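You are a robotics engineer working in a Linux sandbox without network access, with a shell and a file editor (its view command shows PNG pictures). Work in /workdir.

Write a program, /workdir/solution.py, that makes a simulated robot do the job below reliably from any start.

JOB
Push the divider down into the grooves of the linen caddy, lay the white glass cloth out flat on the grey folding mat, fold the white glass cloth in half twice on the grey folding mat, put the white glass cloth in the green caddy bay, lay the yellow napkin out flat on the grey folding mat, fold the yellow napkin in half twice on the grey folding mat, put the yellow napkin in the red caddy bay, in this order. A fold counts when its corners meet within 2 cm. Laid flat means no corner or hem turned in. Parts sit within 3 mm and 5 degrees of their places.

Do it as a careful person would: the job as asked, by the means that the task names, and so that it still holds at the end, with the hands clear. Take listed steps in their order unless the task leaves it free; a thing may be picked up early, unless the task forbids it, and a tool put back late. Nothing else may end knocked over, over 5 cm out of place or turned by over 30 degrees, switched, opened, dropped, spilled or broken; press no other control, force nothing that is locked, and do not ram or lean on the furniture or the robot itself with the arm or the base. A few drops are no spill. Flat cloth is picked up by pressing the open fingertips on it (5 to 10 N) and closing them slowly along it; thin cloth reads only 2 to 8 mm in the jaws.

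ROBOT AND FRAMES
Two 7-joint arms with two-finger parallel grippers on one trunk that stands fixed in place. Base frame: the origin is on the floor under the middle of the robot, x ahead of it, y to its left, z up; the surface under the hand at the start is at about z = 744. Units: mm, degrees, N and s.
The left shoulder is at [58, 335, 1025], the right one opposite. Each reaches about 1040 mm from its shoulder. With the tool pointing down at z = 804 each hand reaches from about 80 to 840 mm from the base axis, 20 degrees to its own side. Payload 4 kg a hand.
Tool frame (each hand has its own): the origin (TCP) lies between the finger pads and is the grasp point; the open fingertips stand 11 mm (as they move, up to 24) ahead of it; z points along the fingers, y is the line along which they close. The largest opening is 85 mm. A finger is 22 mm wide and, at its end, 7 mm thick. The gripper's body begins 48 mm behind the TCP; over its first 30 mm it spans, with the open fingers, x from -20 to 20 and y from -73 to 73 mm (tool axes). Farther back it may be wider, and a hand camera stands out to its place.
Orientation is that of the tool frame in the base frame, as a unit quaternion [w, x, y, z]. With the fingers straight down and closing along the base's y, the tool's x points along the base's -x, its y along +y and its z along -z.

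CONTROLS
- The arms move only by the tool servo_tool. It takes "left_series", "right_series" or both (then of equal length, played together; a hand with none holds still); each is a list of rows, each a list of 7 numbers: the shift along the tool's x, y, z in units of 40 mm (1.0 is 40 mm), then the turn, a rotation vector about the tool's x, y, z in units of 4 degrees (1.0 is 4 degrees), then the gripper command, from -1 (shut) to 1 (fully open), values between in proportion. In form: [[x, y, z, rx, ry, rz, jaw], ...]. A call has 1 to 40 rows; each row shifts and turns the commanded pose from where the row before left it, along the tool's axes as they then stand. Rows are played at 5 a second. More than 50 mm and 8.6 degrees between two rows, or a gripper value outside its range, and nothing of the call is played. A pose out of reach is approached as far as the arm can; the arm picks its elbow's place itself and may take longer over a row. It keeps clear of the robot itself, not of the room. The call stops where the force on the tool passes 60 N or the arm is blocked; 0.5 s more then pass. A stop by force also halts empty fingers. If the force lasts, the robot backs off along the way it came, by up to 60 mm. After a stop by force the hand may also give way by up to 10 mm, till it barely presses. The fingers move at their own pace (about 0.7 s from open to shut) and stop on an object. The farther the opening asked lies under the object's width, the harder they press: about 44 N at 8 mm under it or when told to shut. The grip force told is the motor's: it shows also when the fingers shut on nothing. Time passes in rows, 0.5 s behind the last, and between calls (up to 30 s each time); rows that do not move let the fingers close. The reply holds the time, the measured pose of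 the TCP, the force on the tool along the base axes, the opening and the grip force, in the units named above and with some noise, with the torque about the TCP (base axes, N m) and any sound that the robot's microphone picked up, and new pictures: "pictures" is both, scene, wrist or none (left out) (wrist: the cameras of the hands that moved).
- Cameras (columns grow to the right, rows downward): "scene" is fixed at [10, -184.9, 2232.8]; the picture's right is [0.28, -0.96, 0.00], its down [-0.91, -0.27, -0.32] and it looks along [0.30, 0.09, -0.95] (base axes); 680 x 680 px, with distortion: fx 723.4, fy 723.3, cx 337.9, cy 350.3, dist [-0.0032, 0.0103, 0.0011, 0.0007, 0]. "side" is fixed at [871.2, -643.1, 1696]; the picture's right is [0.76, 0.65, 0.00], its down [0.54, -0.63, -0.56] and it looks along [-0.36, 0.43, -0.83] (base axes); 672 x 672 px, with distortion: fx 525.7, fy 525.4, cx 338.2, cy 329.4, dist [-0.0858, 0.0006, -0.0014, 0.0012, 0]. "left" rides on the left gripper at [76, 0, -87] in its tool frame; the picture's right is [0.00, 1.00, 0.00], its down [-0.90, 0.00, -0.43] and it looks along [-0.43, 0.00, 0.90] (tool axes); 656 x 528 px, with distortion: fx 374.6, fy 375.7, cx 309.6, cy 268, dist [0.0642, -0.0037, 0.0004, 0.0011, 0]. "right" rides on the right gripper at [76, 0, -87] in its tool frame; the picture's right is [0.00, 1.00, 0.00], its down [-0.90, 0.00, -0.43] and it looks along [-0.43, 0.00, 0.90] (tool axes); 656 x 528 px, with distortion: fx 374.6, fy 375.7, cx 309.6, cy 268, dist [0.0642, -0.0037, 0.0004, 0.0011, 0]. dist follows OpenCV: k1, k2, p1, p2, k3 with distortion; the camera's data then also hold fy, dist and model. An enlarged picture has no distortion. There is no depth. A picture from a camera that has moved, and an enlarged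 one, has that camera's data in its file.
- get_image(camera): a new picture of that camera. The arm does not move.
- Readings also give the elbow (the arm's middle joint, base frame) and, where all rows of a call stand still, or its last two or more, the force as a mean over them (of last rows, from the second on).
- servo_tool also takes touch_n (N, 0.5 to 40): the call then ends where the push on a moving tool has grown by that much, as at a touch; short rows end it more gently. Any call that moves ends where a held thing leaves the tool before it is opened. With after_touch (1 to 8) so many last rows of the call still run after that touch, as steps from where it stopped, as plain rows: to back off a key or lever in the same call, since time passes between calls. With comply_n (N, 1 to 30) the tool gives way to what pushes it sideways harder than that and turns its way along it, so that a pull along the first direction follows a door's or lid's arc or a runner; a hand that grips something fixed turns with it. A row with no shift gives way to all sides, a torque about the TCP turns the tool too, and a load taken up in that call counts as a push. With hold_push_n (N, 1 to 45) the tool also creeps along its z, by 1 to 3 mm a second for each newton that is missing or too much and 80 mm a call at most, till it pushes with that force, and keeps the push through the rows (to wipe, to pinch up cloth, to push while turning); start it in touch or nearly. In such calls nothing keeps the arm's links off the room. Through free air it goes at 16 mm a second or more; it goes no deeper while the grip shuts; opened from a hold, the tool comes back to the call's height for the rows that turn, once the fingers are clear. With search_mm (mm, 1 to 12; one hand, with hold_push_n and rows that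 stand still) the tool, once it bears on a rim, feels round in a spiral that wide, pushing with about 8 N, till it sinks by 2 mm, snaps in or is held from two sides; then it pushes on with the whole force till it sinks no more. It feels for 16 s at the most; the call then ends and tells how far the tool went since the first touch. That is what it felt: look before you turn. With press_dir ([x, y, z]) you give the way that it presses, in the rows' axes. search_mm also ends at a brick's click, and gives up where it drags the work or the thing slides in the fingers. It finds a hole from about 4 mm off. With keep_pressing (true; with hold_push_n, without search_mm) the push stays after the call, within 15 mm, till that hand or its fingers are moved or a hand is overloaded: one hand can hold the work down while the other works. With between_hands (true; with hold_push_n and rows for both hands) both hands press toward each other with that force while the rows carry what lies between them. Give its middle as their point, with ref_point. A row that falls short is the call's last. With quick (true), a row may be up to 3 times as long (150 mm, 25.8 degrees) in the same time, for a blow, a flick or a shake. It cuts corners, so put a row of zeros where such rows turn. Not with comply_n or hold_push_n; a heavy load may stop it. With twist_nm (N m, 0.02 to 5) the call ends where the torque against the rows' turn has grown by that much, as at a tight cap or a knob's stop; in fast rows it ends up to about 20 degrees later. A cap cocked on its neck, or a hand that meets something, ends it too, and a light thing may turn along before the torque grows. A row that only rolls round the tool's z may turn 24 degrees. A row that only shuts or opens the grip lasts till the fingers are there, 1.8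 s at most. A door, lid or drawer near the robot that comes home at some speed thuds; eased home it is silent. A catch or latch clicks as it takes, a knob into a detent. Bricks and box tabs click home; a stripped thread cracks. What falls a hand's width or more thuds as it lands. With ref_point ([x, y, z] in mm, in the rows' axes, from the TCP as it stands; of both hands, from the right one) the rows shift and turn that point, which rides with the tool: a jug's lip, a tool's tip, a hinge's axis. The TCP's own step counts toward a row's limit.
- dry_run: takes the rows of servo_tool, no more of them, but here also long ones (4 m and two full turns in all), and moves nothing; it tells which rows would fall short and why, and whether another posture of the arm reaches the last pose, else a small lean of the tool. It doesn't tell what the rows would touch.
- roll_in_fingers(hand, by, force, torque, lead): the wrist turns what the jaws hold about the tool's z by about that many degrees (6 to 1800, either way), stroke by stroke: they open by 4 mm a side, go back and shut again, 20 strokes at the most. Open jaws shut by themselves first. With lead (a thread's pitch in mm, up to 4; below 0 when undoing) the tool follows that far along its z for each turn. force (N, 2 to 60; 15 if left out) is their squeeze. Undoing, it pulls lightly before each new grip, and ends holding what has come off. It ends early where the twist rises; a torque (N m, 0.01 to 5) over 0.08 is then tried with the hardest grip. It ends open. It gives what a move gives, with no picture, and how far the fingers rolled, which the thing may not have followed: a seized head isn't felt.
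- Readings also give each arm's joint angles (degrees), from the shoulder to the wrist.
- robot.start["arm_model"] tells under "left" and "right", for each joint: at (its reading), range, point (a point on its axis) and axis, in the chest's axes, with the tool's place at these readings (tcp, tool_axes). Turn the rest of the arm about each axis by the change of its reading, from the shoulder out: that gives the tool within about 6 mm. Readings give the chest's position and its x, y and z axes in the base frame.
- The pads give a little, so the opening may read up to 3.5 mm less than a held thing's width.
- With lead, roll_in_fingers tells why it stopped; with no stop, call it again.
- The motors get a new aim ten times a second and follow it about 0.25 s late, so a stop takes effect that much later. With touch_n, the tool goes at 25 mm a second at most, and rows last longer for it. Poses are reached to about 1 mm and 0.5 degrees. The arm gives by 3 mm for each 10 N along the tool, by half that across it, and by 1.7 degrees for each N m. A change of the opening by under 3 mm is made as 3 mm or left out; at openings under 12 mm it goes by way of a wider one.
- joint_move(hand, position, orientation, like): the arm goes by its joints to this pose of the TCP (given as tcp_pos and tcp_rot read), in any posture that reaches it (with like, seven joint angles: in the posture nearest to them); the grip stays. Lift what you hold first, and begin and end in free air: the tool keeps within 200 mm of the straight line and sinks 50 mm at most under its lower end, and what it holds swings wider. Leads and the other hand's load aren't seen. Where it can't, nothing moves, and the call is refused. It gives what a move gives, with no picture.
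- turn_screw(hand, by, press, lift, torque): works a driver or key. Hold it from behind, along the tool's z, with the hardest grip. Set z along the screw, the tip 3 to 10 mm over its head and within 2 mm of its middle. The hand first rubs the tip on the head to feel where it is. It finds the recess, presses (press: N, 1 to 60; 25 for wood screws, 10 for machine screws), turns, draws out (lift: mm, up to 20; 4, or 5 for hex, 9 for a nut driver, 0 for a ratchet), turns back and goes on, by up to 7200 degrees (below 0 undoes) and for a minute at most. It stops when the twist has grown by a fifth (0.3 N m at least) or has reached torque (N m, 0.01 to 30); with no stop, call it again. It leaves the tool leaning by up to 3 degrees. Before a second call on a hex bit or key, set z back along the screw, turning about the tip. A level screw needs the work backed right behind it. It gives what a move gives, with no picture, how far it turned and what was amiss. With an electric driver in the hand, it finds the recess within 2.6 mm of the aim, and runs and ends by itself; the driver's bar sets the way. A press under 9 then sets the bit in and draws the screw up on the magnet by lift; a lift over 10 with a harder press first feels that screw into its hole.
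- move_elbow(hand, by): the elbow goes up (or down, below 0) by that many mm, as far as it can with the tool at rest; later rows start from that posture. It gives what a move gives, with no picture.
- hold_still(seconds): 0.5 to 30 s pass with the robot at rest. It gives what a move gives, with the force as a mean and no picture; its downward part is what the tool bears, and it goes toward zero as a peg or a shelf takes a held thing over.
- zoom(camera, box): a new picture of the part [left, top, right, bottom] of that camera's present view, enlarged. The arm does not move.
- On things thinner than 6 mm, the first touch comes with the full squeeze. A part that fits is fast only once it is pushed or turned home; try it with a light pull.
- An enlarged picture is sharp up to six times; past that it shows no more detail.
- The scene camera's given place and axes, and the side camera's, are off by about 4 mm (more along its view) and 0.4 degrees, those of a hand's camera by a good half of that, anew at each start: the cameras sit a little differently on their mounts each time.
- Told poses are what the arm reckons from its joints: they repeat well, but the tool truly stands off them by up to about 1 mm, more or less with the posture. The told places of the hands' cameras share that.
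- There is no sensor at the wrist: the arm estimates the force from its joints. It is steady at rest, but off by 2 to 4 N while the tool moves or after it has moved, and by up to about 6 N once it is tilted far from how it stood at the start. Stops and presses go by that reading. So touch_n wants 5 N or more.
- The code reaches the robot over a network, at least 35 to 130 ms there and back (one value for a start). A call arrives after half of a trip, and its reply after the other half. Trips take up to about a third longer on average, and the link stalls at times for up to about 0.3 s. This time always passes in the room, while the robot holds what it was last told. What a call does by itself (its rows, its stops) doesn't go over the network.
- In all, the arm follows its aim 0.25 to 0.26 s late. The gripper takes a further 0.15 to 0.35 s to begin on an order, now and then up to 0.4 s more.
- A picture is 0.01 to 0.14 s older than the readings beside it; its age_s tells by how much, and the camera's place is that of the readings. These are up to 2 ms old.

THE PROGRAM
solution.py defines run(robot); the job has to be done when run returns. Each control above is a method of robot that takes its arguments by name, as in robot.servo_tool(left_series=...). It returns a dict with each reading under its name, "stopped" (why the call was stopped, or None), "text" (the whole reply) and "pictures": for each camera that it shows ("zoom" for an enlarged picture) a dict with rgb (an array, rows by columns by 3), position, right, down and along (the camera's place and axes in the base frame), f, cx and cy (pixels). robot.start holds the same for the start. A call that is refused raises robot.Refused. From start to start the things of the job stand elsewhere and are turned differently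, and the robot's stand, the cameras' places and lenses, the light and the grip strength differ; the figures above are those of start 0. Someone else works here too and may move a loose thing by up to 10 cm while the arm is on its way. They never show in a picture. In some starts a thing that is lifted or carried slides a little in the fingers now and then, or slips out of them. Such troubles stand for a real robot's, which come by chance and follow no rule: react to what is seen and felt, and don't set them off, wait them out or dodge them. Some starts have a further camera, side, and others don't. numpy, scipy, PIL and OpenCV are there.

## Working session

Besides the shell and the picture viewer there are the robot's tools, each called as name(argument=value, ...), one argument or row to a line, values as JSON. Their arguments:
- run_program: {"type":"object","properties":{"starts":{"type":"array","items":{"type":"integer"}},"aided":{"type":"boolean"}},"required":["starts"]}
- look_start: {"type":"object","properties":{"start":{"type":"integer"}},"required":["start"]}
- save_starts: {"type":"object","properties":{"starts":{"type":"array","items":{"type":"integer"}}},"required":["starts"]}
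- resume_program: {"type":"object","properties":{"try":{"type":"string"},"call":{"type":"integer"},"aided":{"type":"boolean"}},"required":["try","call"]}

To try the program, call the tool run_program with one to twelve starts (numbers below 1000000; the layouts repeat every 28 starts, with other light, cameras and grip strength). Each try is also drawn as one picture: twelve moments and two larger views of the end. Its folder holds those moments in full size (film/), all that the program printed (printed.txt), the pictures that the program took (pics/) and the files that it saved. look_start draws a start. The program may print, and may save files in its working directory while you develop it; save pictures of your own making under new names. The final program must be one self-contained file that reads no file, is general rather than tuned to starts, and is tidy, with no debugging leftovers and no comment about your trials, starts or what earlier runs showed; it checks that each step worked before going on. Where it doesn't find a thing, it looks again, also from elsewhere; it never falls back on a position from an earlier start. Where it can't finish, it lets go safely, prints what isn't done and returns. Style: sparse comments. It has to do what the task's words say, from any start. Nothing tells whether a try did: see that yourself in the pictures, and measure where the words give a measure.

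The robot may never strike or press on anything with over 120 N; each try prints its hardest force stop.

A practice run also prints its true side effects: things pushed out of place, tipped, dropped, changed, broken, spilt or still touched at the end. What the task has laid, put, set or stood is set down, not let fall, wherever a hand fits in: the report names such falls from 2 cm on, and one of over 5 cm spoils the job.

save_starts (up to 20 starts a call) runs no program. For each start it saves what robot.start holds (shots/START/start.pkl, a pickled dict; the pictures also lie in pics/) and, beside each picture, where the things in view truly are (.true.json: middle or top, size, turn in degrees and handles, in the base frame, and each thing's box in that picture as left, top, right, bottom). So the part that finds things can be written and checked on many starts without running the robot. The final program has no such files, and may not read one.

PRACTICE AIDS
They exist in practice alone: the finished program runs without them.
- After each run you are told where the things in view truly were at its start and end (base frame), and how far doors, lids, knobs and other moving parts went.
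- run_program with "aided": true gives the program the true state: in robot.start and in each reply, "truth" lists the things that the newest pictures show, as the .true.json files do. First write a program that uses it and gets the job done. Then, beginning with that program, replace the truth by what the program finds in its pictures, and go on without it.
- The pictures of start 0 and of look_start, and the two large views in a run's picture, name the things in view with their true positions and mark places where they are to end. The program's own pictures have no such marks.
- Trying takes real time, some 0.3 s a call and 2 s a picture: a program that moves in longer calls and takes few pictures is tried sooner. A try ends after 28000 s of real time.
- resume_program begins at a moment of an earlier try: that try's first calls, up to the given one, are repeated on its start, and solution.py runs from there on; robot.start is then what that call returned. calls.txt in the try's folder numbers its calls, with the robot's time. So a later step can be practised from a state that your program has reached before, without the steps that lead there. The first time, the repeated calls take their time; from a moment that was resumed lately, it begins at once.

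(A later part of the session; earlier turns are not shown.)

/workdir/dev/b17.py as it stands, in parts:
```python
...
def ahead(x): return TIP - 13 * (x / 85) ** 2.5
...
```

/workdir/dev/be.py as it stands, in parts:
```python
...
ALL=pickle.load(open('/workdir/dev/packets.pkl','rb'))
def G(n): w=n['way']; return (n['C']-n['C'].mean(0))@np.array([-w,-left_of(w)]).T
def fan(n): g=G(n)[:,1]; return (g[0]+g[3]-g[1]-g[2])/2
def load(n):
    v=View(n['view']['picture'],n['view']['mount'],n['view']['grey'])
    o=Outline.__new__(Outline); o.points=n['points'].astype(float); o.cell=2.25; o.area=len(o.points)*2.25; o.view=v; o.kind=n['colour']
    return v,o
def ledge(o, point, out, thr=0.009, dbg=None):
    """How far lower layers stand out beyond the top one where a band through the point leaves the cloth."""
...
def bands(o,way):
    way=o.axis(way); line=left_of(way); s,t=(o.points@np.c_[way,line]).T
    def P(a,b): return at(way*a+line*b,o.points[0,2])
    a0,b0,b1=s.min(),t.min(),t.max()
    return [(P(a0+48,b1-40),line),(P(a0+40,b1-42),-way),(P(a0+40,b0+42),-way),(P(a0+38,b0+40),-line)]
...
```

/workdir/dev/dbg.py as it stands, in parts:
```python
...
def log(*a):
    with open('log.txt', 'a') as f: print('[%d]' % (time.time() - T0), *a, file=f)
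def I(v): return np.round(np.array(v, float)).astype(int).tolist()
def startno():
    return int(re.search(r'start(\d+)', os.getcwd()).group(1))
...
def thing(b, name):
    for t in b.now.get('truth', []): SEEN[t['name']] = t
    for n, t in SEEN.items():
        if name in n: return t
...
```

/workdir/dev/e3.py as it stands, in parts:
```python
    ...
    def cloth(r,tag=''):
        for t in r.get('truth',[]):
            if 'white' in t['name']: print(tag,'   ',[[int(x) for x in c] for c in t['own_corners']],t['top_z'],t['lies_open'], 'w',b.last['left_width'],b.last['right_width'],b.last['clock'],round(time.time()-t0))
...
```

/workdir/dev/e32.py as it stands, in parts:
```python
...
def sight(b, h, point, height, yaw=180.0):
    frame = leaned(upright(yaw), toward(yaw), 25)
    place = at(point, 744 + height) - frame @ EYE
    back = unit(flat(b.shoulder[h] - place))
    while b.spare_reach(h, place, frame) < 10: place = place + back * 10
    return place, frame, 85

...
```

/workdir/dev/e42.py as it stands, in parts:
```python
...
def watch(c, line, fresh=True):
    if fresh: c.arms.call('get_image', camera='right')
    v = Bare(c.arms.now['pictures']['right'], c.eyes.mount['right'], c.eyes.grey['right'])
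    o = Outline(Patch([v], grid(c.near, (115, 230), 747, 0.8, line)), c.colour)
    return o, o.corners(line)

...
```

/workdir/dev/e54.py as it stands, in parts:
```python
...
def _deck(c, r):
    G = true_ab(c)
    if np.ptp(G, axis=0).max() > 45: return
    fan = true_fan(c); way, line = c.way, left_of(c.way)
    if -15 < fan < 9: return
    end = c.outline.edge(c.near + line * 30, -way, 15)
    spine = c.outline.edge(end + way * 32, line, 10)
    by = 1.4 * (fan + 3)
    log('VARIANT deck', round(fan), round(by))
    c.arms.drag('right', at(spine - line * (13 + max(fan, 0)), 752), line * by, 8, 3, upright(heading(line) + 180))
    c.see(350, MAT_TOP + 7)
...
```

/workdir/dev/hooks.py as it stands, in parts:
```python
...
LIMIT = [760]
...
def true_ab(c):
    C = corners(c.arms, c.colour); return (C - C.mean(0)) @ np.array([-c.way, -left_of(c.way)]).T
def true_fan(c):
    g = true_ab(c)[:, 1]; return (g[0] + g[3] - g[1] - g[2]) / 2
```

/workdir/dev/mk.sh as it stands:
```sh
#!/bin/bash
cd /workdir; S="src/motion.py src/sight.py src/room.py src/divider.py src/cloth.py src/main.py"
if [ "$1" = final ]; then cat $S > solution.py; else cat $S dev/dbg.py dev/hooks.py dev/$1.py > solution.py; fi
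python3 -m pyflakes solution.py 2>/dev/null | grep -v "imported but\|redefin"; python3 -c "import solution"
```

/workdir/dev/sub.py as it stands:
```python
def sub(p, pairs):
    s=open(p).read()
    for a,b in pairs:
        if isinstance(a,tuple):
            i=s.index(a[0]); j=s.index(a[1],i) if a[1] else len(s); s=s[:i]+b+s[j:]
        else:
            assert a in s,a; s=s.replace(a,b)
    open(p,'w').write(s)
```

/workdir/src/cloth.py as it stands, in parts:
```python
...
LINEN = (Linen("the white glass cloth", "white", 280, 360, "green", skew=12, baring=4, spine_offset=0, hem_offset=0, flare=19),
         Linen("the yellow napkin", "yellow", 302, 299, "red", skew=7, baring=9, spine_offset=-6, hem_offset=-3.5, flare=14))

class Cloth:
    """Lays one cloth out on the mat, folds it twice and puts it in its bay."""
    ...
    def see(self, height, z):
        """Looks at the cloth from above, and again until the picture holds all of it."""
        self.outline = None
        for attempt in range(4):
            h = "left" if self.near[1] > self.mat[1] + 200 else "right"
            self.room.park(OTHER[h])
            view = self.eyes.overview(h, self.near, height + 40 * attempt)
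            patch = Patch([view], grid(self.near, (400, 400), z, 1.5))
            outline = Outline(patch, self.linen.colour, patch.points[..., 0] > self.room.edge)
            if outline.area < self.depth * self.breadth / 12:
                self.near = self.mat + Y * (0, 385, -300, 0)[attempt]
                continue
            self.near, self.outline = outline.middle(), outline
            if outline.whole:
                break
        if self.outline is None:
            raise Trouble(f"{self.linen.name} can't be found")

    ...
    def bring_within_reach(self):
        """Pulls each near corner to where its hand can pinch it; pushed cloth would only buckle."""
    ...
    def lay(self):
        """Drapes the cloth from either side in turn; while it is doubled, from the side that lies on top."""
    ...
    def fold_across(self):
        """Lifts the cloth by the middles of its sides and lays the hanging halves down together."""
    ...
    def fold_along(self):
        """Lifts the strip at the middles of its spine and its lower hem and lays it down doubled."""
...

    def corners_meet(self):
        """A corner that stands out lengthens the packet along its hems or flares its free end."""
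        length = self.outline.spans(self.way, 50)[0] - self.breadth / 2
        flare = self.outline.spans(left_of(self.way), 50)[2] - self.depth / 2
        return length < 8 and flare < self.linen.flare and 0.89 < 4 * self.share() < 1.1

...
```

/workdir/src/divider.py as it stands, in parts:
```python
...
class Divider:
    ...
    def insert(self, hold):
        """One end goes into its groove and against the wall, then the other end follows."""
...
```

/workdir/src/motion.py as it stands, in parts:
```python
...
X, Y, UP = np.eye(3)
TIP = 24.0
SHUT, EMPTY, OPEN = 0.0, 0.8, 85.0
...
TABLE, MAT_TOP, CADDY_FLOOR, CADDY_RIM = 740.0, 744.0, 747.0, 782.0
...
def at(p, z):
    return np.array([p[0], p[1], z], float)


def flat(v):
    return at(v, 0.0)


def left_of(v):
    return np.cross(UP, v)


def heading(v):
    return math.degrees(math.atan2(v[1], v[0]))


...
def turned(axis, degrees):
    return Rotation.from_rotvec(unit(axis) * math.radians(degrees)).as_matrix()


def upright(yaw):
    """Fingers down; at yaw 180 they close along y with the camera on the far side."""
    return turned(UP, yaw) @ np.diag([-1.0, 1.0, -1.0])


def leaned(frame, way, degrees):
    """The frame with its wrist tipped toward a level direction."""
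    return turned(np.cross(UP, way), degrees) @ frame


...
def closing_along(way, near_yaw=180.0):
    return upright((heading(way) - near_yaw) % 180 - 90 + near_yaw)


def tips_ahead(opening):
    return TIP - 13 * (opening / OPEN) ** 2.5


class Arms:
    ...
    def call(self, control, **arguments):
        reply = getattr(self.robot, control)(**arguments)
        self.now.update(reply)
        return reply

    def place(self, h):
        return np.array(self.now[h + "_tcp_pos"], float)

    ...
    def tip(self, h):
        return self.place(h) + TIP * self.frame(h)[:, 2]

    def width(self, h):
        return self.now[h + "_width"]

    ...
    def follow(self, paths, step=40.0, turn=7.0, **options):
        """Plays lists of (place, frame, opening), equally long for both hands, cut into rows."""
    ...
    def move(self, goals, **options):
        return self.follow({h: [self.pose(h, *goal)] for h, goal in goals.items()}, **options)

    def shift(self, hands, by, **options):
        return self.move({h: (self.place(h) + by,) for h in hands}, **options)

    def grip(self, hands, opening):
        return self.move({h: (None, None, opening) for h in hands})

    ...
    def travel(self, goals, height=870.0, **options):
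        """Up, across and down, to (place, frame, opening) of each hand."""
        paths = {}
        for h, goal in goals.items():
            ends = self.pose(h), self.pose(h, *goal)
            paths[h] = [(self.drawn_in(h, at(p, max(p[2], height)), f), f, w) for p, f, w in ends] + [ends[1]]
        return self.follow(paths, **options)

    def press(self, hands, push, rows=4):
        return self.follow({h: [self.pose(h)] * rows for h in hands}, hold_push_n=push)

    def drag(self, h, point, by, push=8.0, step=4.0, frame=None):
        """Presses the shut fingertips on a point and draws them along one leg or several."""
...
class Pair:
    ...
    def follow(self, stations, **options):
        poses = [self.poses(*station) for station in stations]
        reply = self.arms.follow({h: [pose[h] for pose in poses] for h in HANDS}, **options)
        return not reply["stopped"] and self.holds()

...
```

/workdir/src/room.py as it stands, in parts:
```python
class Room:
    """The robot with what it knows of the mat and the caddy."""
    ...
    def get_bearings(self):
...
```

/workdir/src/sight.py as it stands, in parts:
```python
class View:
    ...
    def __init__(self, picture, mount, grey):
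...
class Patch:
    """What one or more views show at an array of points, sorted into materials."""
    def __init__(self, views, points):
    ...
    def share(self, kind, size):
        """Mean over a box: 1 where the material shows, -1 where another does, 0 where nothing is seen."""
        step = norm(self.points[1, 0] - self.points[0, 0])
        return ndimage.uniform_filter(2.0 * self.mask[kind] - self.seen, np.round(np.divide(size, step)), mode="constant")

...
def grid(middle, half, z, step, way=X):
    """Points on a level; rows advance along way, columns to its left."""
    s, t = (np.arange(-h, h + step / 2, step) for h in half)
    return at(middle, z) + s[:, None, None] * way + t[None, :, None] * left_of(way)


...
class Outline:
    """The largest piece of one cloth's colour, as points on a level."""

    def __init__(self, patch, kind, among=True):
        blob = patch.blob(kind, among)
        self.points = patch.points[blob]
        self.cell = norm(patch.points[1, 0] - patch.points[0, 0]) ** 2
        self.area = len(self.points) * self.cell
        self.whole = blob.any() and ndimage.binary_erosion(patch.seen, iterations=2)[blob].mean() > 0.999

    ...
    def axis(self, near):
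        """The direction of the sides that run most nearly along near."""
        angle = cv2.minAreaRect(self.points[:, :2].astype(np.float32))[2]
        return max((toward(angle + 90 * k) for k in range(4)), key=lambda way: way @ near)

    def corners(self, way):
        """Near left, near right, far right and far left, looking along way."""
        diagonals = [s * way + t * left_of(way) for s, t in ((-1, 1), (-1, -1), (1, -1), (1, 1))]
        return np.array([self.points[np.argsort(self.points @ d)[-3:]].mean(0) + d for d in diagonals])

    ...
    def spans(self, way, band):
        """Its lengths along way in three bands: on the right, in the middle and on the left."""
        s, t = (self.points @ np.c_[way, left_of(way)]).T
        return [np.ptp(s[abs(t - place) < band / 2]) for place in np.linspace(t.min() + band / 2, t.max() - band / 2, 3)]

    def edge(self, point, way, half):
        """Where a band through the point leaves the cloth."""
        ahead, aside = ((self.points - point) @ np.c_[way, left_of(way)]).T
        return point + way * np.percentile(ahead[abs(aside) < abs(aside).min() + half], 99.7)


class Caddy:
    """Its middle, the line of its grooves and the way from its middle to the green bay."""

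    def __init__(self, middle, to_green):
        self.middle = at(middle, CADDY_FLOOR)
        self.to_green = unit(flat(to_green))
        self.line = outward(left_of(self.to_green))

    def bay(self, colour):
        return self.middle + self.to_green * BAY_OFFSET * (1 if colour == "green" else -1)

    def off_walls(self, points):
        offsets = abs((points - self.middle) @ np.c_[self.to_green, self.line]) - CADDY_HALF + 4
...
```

View /workdir/pics/m.png

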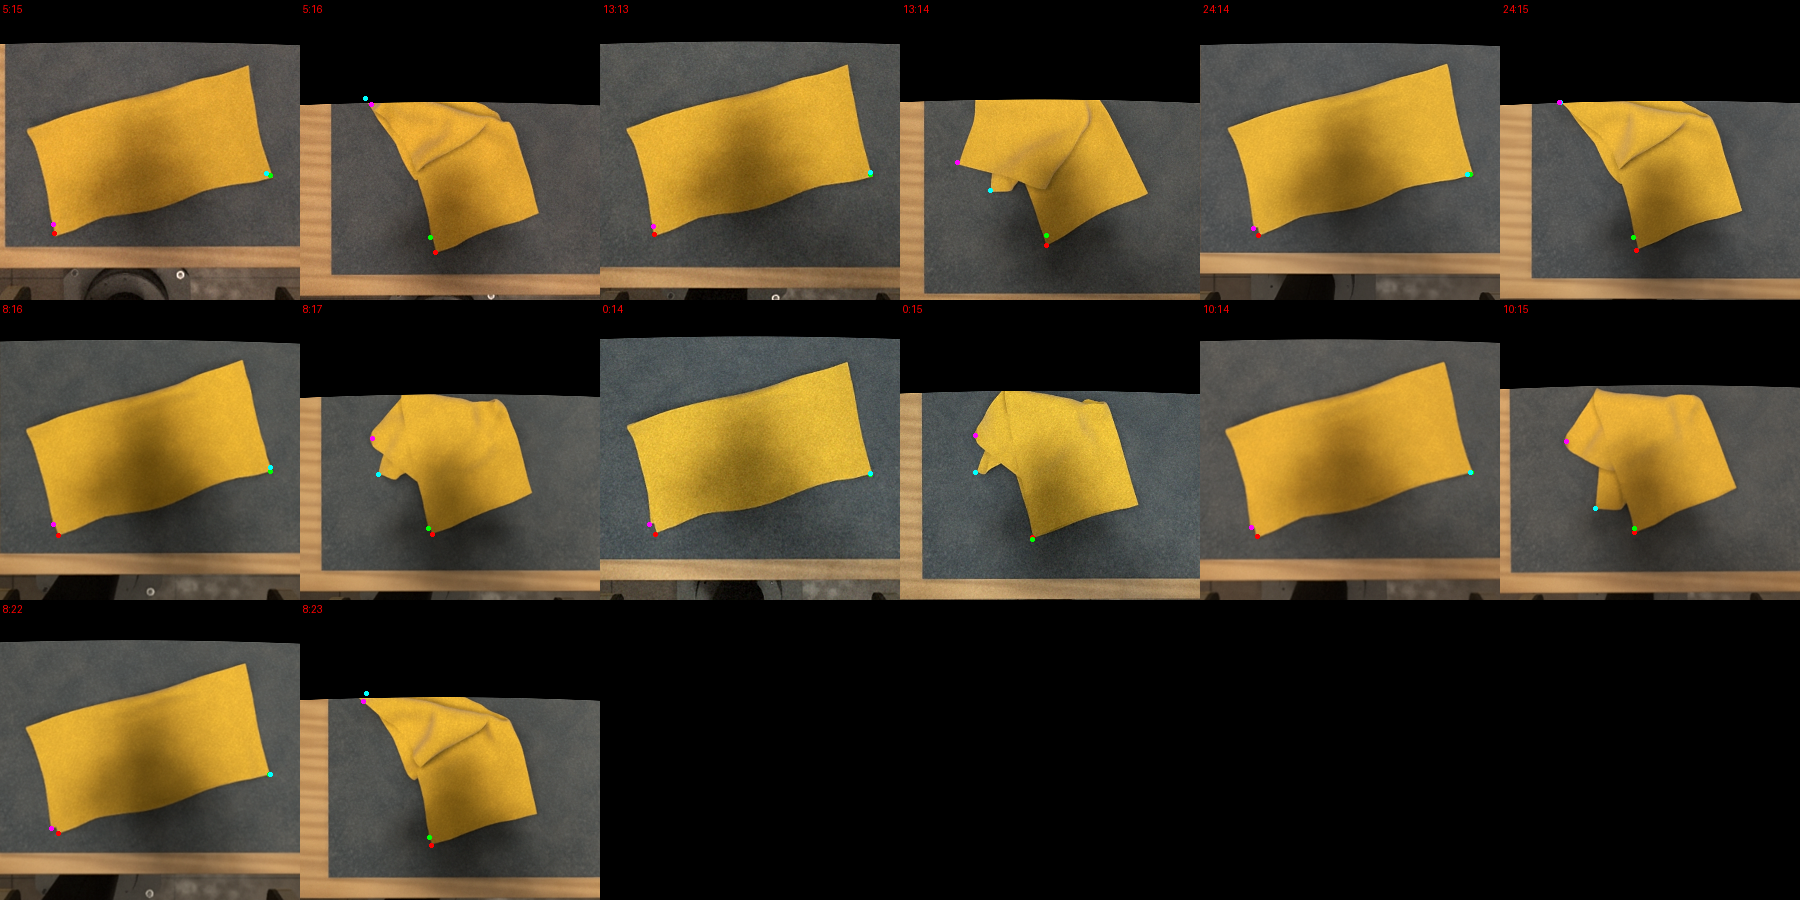

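```bash
cd /workdir; cat > dev/be4.py <<'E'
import sys; sys.path.insert(0,'/workdir/dev')
from be import *
from multiprocessing import Pool
def feat(n):
    v,o=load(n); out=[]
    for p,o_ in bands(o,n['way']):
        dbg=[]; ledge(o,p,o_,dbg=dbg); b=dbg[0][2]
        out.append([(44-i*.5,b[i]) for i in range(4,77) if b[i]>0.005 and b[i]==b[max(0,i-5):i+6].max()])
    g=G(n); return n['run'],n['colour'],out,g[:,1].max()-g[0,1],g[:,0].max()-g[0,0],fan(n)
if __name__=='__main__':
    P=[n for n in ALL if n['run']>='052' and n['sp']<46]
    R=Pool(12).map(feat,P); pickle.dump(R,open('/workdir/dev/r4.pkl','wb'))
    T=[];F=[]
    for run,col,out,eb,ea,fn in R:
        for e,s in out[3]: (T if abs(e-eb-2)<7 else F).append((round(s*1000),round(e),round(eb),run))
    print('hem true',sorted(t[0] for t in T if t[2]>10)); print('hem false',sorted(F)[-14:])
    print('hem missed',[(r[0],round(r[3])) for r in R if r[3]>12 and not any(abs(e-r[3]-2)<7 and s>.011 for e,s in r[2][3])])
    for k in range(3): print(k,sorted(round(s*1000) for r in R for e,s in r[2][k] if e>9))
E
python3 dev/be4.py
```

```text
hem true [6, 6, 6, 6, 6, 7, 9, 11, 12, 14, 14, 16, 20, 20, 22, 22, 25, 26, 26, 26, 28, 28, 29, 29, 29, 31, 32, 32, 32, 33, 34, 34, 35, 36, 37, 39]
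hem false [(11, 28, 0, '054:23'), (11, 30, 0, '059:13'), (11, 33, 10, '059:15'), (12, 25, 14, '052:6'), (12, 27, 0, '058:24'), (13, 38, 14, '060:19'), (16, 17, 24, '060:17'), (16, 37, 3, '059:7'), (18, 8, 33, '057:3'), (18, 20, 41, '057:6'), (23, 19, 24, '058:7'), (24, 20, 27, '054:4'), (31, 19, 24, '052:18'), (39, 8, 23, '059:9')]
hem missed [('052:18', 24), ('054:4', 27), ('058:7', 24), ('060:17', 24)]
0 [5, 5, 5, 5, 6, 6, 6, 6, 6, 6, 6, 6, 6, 6, 6, 7, 7, 7, 7, 7, 7, 7, 8, 8, 8, 9, 9, 9, 10, 10, 11, 11, 11, 12, 12, 14, 15, 16, 16, 18, 19, 19, 22, 23, 24, 24, 25, 25, 25, 25, 25, 27, 27, 28, 30, 30, 32, 32, 32, 32, 32, 32, 33, 33, 33, 35, 35, 35, 35, 36, 37, 38, 39, 40, 40, 40, 40, 40, 40, 40, 40, 40, 40, 40, 40, 40, 40, 40, 40, 40, 40, 40, 40]
1 [5, 5, 5, 5, 5, 5, 5, 5, 5, 5, 5, 5, 5, 5, 5, 5, 5, 5, 5, 5, 5, 6, 6, 6, 6, 6, 6, 6, 6, 6, 6, 6, 6, 6, 6, 6, 6, 6, 7, 7, 7, 7, 8, 8, 8, 10, 11, 12, 12, 13, 21, 22, 23, 27, 28, 33, 33, 35, 36]
2 [5, 5, 5, 5, 5, 5, 5, 6, 6, 6, 6, 6, 6, 6, 7, 7, 7, 8, 9, 9, 9, 15, 22]
```

```bash
cd /workdir; for r in 057_start1:yellow 060_start6:yellow 060_start14:yellow 058_start8:white 058_start24:white 060_start1:white 052_start18:yellow 057_start4:yellow 059_start11:white; do echo $r; grep -B2 -A1 "${r#*:} gripped" runs/${r%:*}/log.txt | sed 's/^\[[0-9]*\] //' | tr -d ',' | grep -v "^--\|judge" | cut -c1-110 | sed 's/at \[.*\] //' | tail -7; done
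```

```text
057_start1:yellow
  shut [(85.1 0.1) (4.4 3.8)]
  pinch [(85.1 0.0) (1.5 24.8)]
yellow gripped a [-14 4 2 8] b [15 -3 -6 -6] SPREAD 31 777.0 0.26 t 529
yellow gate a [-31 10 10 12] b [-1 0 -1 1] SPREAD 43 834.0 0.23 t 534
060_start6:yellow
  pinch [(84.7 0.1) (1.7 26.2)]
yellow gripped a [-11 3 2 6] b [7 3 1 -12] SPREAD 26 761.0 0.26 t 583
THIN NOSE
yellow see a [-11 3 2 6] b [7 3 1 -12] SPREAD 26 761.0 0.26 t 585
  pinch [(84.7 0.0) (1.9 26.2)]
yellow gripped a [-10 2 2 7] b [8 3 2 -12] SPREAD 27 765.0 0.25 t 600
yellow released a [-27 8 8 10] b [18 1 -1 -18] SPREAD 51 765.0 0.29 t 614
060_start14:yellow
  pinch [(85.3 0.0) (2.3 33.0)]
yellow gripped a [-14 16 5 -6] b [4 3 1 -7] SPREAD 31 777.0 0.26 t 547
yellow released a [-30 22 12 -3] b [15 -1 -2 -11] SPREAD 54 773.0 0.28 t 557
058_start8:white
  shut [(84.8 0.0) (6.8 5.8)]
  pinch [(84.8 0.1) (1.9 21.3)]
white gripped a [-14 1 5 8] b [16 -4 -5 -6] SPREAD 31 776.0 0.27 t 249
white gate a [-29 6 10 13] b [16 -5 -5 -7] SPREAD 48 828.0 0.25 t 254
058_start24:white
  shut [(85.3 0.0) (6.7 32.1)]
  pinch [(85.3 0.0) (6.7 32.1)]
white gripped a [-9 1 3 4] b [13 -1 -1 -11] SPREAD 28 765.0 0.25 t 238
white gate a [-15 3 6 6] b [23 -4 -4 -15] SPREAD 43 814.0 0.24 t 243
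060_start1:white
  pinch [(85.1 0.1) (8.7 16.6)]
white gripped a [0 -3 0 2] b [5 2 3 -9] SPREAD 14 782.0 0.24 t 272
white released a [-15 2 5 8] b [18 -3 -2 -13] SPREAD 38 774.0 0.27 t 282
052_start18:yellow
  closed [(85.2 0.1) (11.5 4.4)] 1.7
  pinch [(4.0 10.6 746)]
yellow gripped a [-5 2 2 0] b [-7 9 9 -12] SPREAD 21 761.0 0.27 t 407
yellow gate a [-12 8 8 -3] b [-4 8 7 -10] SPREAD 23 821.0 0.23 t 410
057_start4:yellow
  shut [(84.7 0.0) (3.3 43.2)]
  pinch [(84.7 0.0) (3.3 43.2)]
yellow gripped a [-1 -8 -6 15] b [3 -23 12 8] SPREAD 38 773.0 0.27 t 490
yellow gate a [-4 3 -10 11] b [3 -25 9 13] SPREAD 38 822.0 0.23 t 495
059_start11:white
  pinch [(85.3 0.3) (1.9 27.1)]
white gripped a [17 -57 20 20] b [5 -14 11 -3] SPREAD 81 781.0 0.23 t 447
THIN NOSE
  shut [(85.3 0.1) (5.7 5.7)]
  pinch [(85.3 0.0) (4.9 3.3)]
white gripped a [5 -3 -2 1] b [5 5 4 -14] SPREAD 19 785.0 0.24 t 892
white gate a [3 -2 -1 -1] b [5 6 4 -15] SPREAD 20 820.0 0.21 t 897
```

```bash
cd /workdir; python3 - <<'E'
import sys; sys.path.insert(0,'dev')
from sub import sub
sub('src/sight.py',[("""    def __init__(self, patch, kind, among=True):
        blob = patch.blob(kind, among)
""","""    def __init__(self, view, kind, points, among):
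        self.view, self.kind, patch = view, kind, Patch([view], points)
        blob = patch.blob(kind, among)
"""),
("""        return point + way * np.percentile(ahead[abs(aside) < abs(aside).min() + half], 99.7)
""","""        return point + way * np.percentile(ahead[abs(aside) < abs(aside).min() + half], 99.7)

    def ledge(self, point, out):
        \"\"\"How far lower layers stand out beyond the top one, whose edge shows as a fine dark step.\"\"\"
        rim, steps = self.edge(point, out, 6), 0
        for tilt in range(-16, 17, 2):
            way = turned(UP, tilt) @ out
            patch = Patch([self.view], grid(rim - way * 20, (24, 18), rim[2], 0.5, way))
            inside = ndimage.binary_erosion(patch.mask[self.kind], np.ones((13, 1)), border_value=1)
            slope = ndimage.gaussian_filter1d(patch.logs[..., :2].sum(-1), 1.6, 0, order=1)
            drop = np.mean(np.clip(-slope, -0.03, 0.04) * inside, 1)
            steps = np.maximum(steps, drop - ndimage.median_filter(drop, 25, mode="mirror").clip(0))
        peaks = (steps == ndimage.maximum_filter(steps, 11)) & (steps > max(0.014, 0.6 * steps[:86].max()))
        return max(42 - np.flatnonzero(peaks[4:88]) / 2, default=0.0)
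""")])
sub('src/cloth.py',[("""            patch = Patch([view], grid(self.near, (400, 400), z, 1.5))
            outline = Outline(patch, self.linen.colour, patch.points[..., 0] > self.room.edge)
""","""            points = grid(self.near, (400, 400), z, 1.5)
            outline = Outline(view, self.linen.colour, points, points[..., 0] > self.room.edge)
"""),
("""    def corners_meet(self):""","""    def ledges(self):
        \"\"\"How far lower layers stand out at the spine, at the open end by the spine and by the hems, and at the hems.\"\"\"
        way = self.outline.axis(self.way)
        line = left_of(way)
        along, across = (self.outline.points @ np.c_[way, line]).T
        bands = ((48, across.max() - 40, line), (40, across.max() - 42, -way),
                 (40, across.min() + 42, -way), (38, across.min() + 40, -line))
        return [self.outline.ledge(way * (along.min() + s) + line * t + UP * self.near[2], out) for s, t, out in bands]

    def corners_meet(self):"""),
("spine_offset=-6, hem_offset=-3.5","spine_offset=-1.5, hem_offset=-1.5")])
E
cat > dev/e55.py <<'E'

STARTS = [0, 1, 2, 3, 4, 5, 7, 9, 12, 13, 19, 21]
def drop_white(room):
    arms = room.arms; C = corners(arms, 'white'); p = at(C.mean(0) + X * 50, 743)
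    arms.drag('left', p, -X * (p[0] - max(room.edge + 12, 262)), 6, 14, closing_along(Y))
def features(c):
    E = c.ledges(); o = c.outline
    log('feat E', I(E), 'L', I(np.array(o.spans(c.way, 40)) - c.breadth / 2), 'W', I(np.array(o.spans(left_of(c.way), 40)) - c.depth / 2), round(4 * c.share(), 2), 'fan', round(E[0] - 0.85 * E[1]), 'true', round(true_fan(c)))
    return E
def deck(c, n):
    for k in range(2):
        E = features(c); fan = E[0] - 0.85 * E[1]
        if -9 < fan < 7 or abs(fan) > 32: return
        way = c.outline.axis(c.way); line = left_of(way); half = c.breadth / 2
        nose = c.outline.edge(c.near + line * 30, way, 15)
        d = half - 28 - E[1] if fan < 0 or n % 2 else 55
        spot = c.outline.edge(nose - way * d, line, 8) - line * (12 + E[0] * d / (half - 48))
        by = (fan + 2) * (way * 0.95 + line * d / half)
        log('VARIANT deck', round(fan), 'd', round(d), I([-by @ way, -by @ line]))
        c.arms.drag('right', at(spot, 752), by, 8, 3, upright(heading(line) + 180))
        c.see(350, MAT_TOP + 7)
    features(c)
GRIPS = dict(A=(9, 22, 0, 7, 12), B=(9, 22, 8, 0, 8), C=(16, 22, 0, 7, 12), D=(14, 28, 8, 0, 10))
def snap(arms): arms.call('get_image', camera='right')
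def test_grip(c, name, pics):
    lean, rear, early, late, push = GRIPS[name]
    arms, outline = c.arms, c.outline
    c.way = way = outline.axis(c.way)
    front = outline.points[(outline.points - c.near) @ way > c.breadth / 8] @ left_of(way)
    middle = c.near + left_of(way) * ((front.min() + front.max()) / 2 - c.near @ left_of(way))
    nose = at(outline.edge(middle, way, 11), 747)
    frame = leaned(closing_along(way), way, lean); w0 = rear + 18 + early / 2
    def pose(back, w, lift=0.0): return nose - way * (back - w / 2) + UP * (2.3 * w / w0) + lift - tips_ahead(w) * frame[:, 2], frame, w
    arms.travel({'right': pose(rear, w0, UP * 28)}, 830)
    arms.follow({'right': [pose(rear, w0, UP * 22), pose(rear, w0, UP * 3)]})
    arms.press(['right'], push)
    sunk = arms.place('right') - pose(rear, w0)[0]
    if pics: snap(arms)
    path = [pose(rear + early * k / 2, w0, sunk) for k in (1, 2) if early]
    path += [pose(rear + early + late * (1 - w / w0), w, sunk) for w in np.linspace(w0, 13, 6)[1:]]
    arms.follow({'right': path}, hold_push_n=push)
    if pics: snap(arms)
    if push > 10: arms.press(['right'], 4, 3)
    arms.grip(['right'], SHUT)
    if arms.now['right_finger_force'] < 15:
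        arms.move({'right': (None, None, min(4, arms.width('right') + 2))}); arms.grip(['right'], SHUT)
    w = arms.width('right'); start = flat(arms.tip('right')); G0 = true_ab(c)
    f = closing_along(way)
    arms.follow({'right': [(at(start + way * s, z + TIP), f, SHUT) for s, z in ((10, 765), (40, 807))]}, step=15, **({'pictures': 'wrist'} if pics else {}))
    w2 = arms.width('right')
    arms.follow({'right': [(at(start + way * s, z + TIP), f, SHUT) for s, z in ((48, 790), (58, 759))]}, step=15)
    arms.move({'right': (arms.place('right') + way * 4 + UP * 2, None, 26)}, step=3)
    arms.shift(['right'], UP * 50)
    c.near = c.near + way * 58
    c.see(350, MAT_TOP + 7)
    D = true_ab(c) - G0
    log('GRIP', name, w, w2, 'sunk', round(sunk[2], 1))
def run(robot):
    room = Room(robot); n = STARTS.index(startno() % 28)
    try:
        room.get_bearings(); thing(room.arms, 'white'); drop_white(room)
        linen = LINEN[1]; linen.spine_offset = (-3.5, 0)[n // 2 % 2]; log('VARIANT soff', linen.spine_offset)
        c = Cloth(room, linen); c.see(560, TABLE + 2); c.bring_within_reach(); c.lay()
        try: c.fold_across()
        except Misfold: pass
        c.fold_along()
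        if np.ptp(true_ab(c), axis=0).max() > 70: return
        deck(c, n)
        for k in range(4): test_grip(c, 'ABCD'[(n + k * (1 if n // 4 % 2 else 3)) % 4], k == 0)
    except (Trouble, Misfold): pass
LIMIT[0] = 200
E
dev/mk.sh e55; grep -n "self.near" src/cloth.py | head -30
```

```text
29:        self.near = self.mat + at((60, 385), 0)
53:            h = "left" if self.near[1] > self.mat[1] + 200 else "right"
55:            view = self.eyes.overview(h, self.near, height + 40 * attempt)
56:            points = grid(self.near, (400, 400), z, 1.5)
59:                self.near = self.mat + Y * (0, 385, -300, 0)[attempt]
61:            self.near, self.outline = outline.middle(), outline
106:            self.near = self.near + by / 2
132:        doubled = self.share() < 0.7 and norm(flat(self.near - self.mat)) < 200
157:        self.near = self.mat
170:        self.near = self.mat + at((-28, -3), 0) + at((-30, 20), 0) * stretch
171:        spine, hang = self.near + way * (half / 2 + 5), 722 + half
189:        middle = at(self.near + way * 0.7, 746)
208:        spine = self.outline.edge(self.near, line, 25)
232:        self.near, self.way = end - way * half / 2, way
242:        return [self.outline.ledge(way * (along.min() + s) + line * t + UP * self.near[2], out) for s, t, out in bands]
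256:        self.near = corner - way * self.breadth / 2 + line * 90
282:        front = outline.points[(outline.points - self.near) @ way > self.breadth / 8] @ left_of(way)
283:        middle = self.near + left_of(way) * ((front.min() + front.max()) / 2 - self.near @ left_of(way))
316:        self.way, self.near = unit(flat(self.way)), arms.tip("right") - into * (self.breadth / 4 - 18)
```

```bash
cd /workdir; sed -i "s/room.get_bearings(); thing(room.arms, 'white'); drop_white(room)/thing(room.arms, 'white'); room.get_bearings(); drop_white(room)/" dev/e55.py; dev/mk.sh e55; python3 - <<'E'
import sys; sys.path.insert(0,'dev')
from be import *
import time
for n in [n for n in ALL if n['fresh'] and n['run'] in ('060:19','060:17') and n['colour']=='yellow']:
    v,o=load(n); c=Cloth.__new__(Cloth); c.outline=o; c.way=n['way']; c.near=o.middle(); t=time.time(); print(c.ledges(),fan(n),time.time()-t)
E
```

```text
[np.float64(21.0), 0.0, 0.0, np.float64(6.5)] 21.76249089263831 0.13802313804626465
[0.0, np.float64(23.0), 0.0, np.float64(19.5)] -22.564095761735963 0.1272430419921875
```

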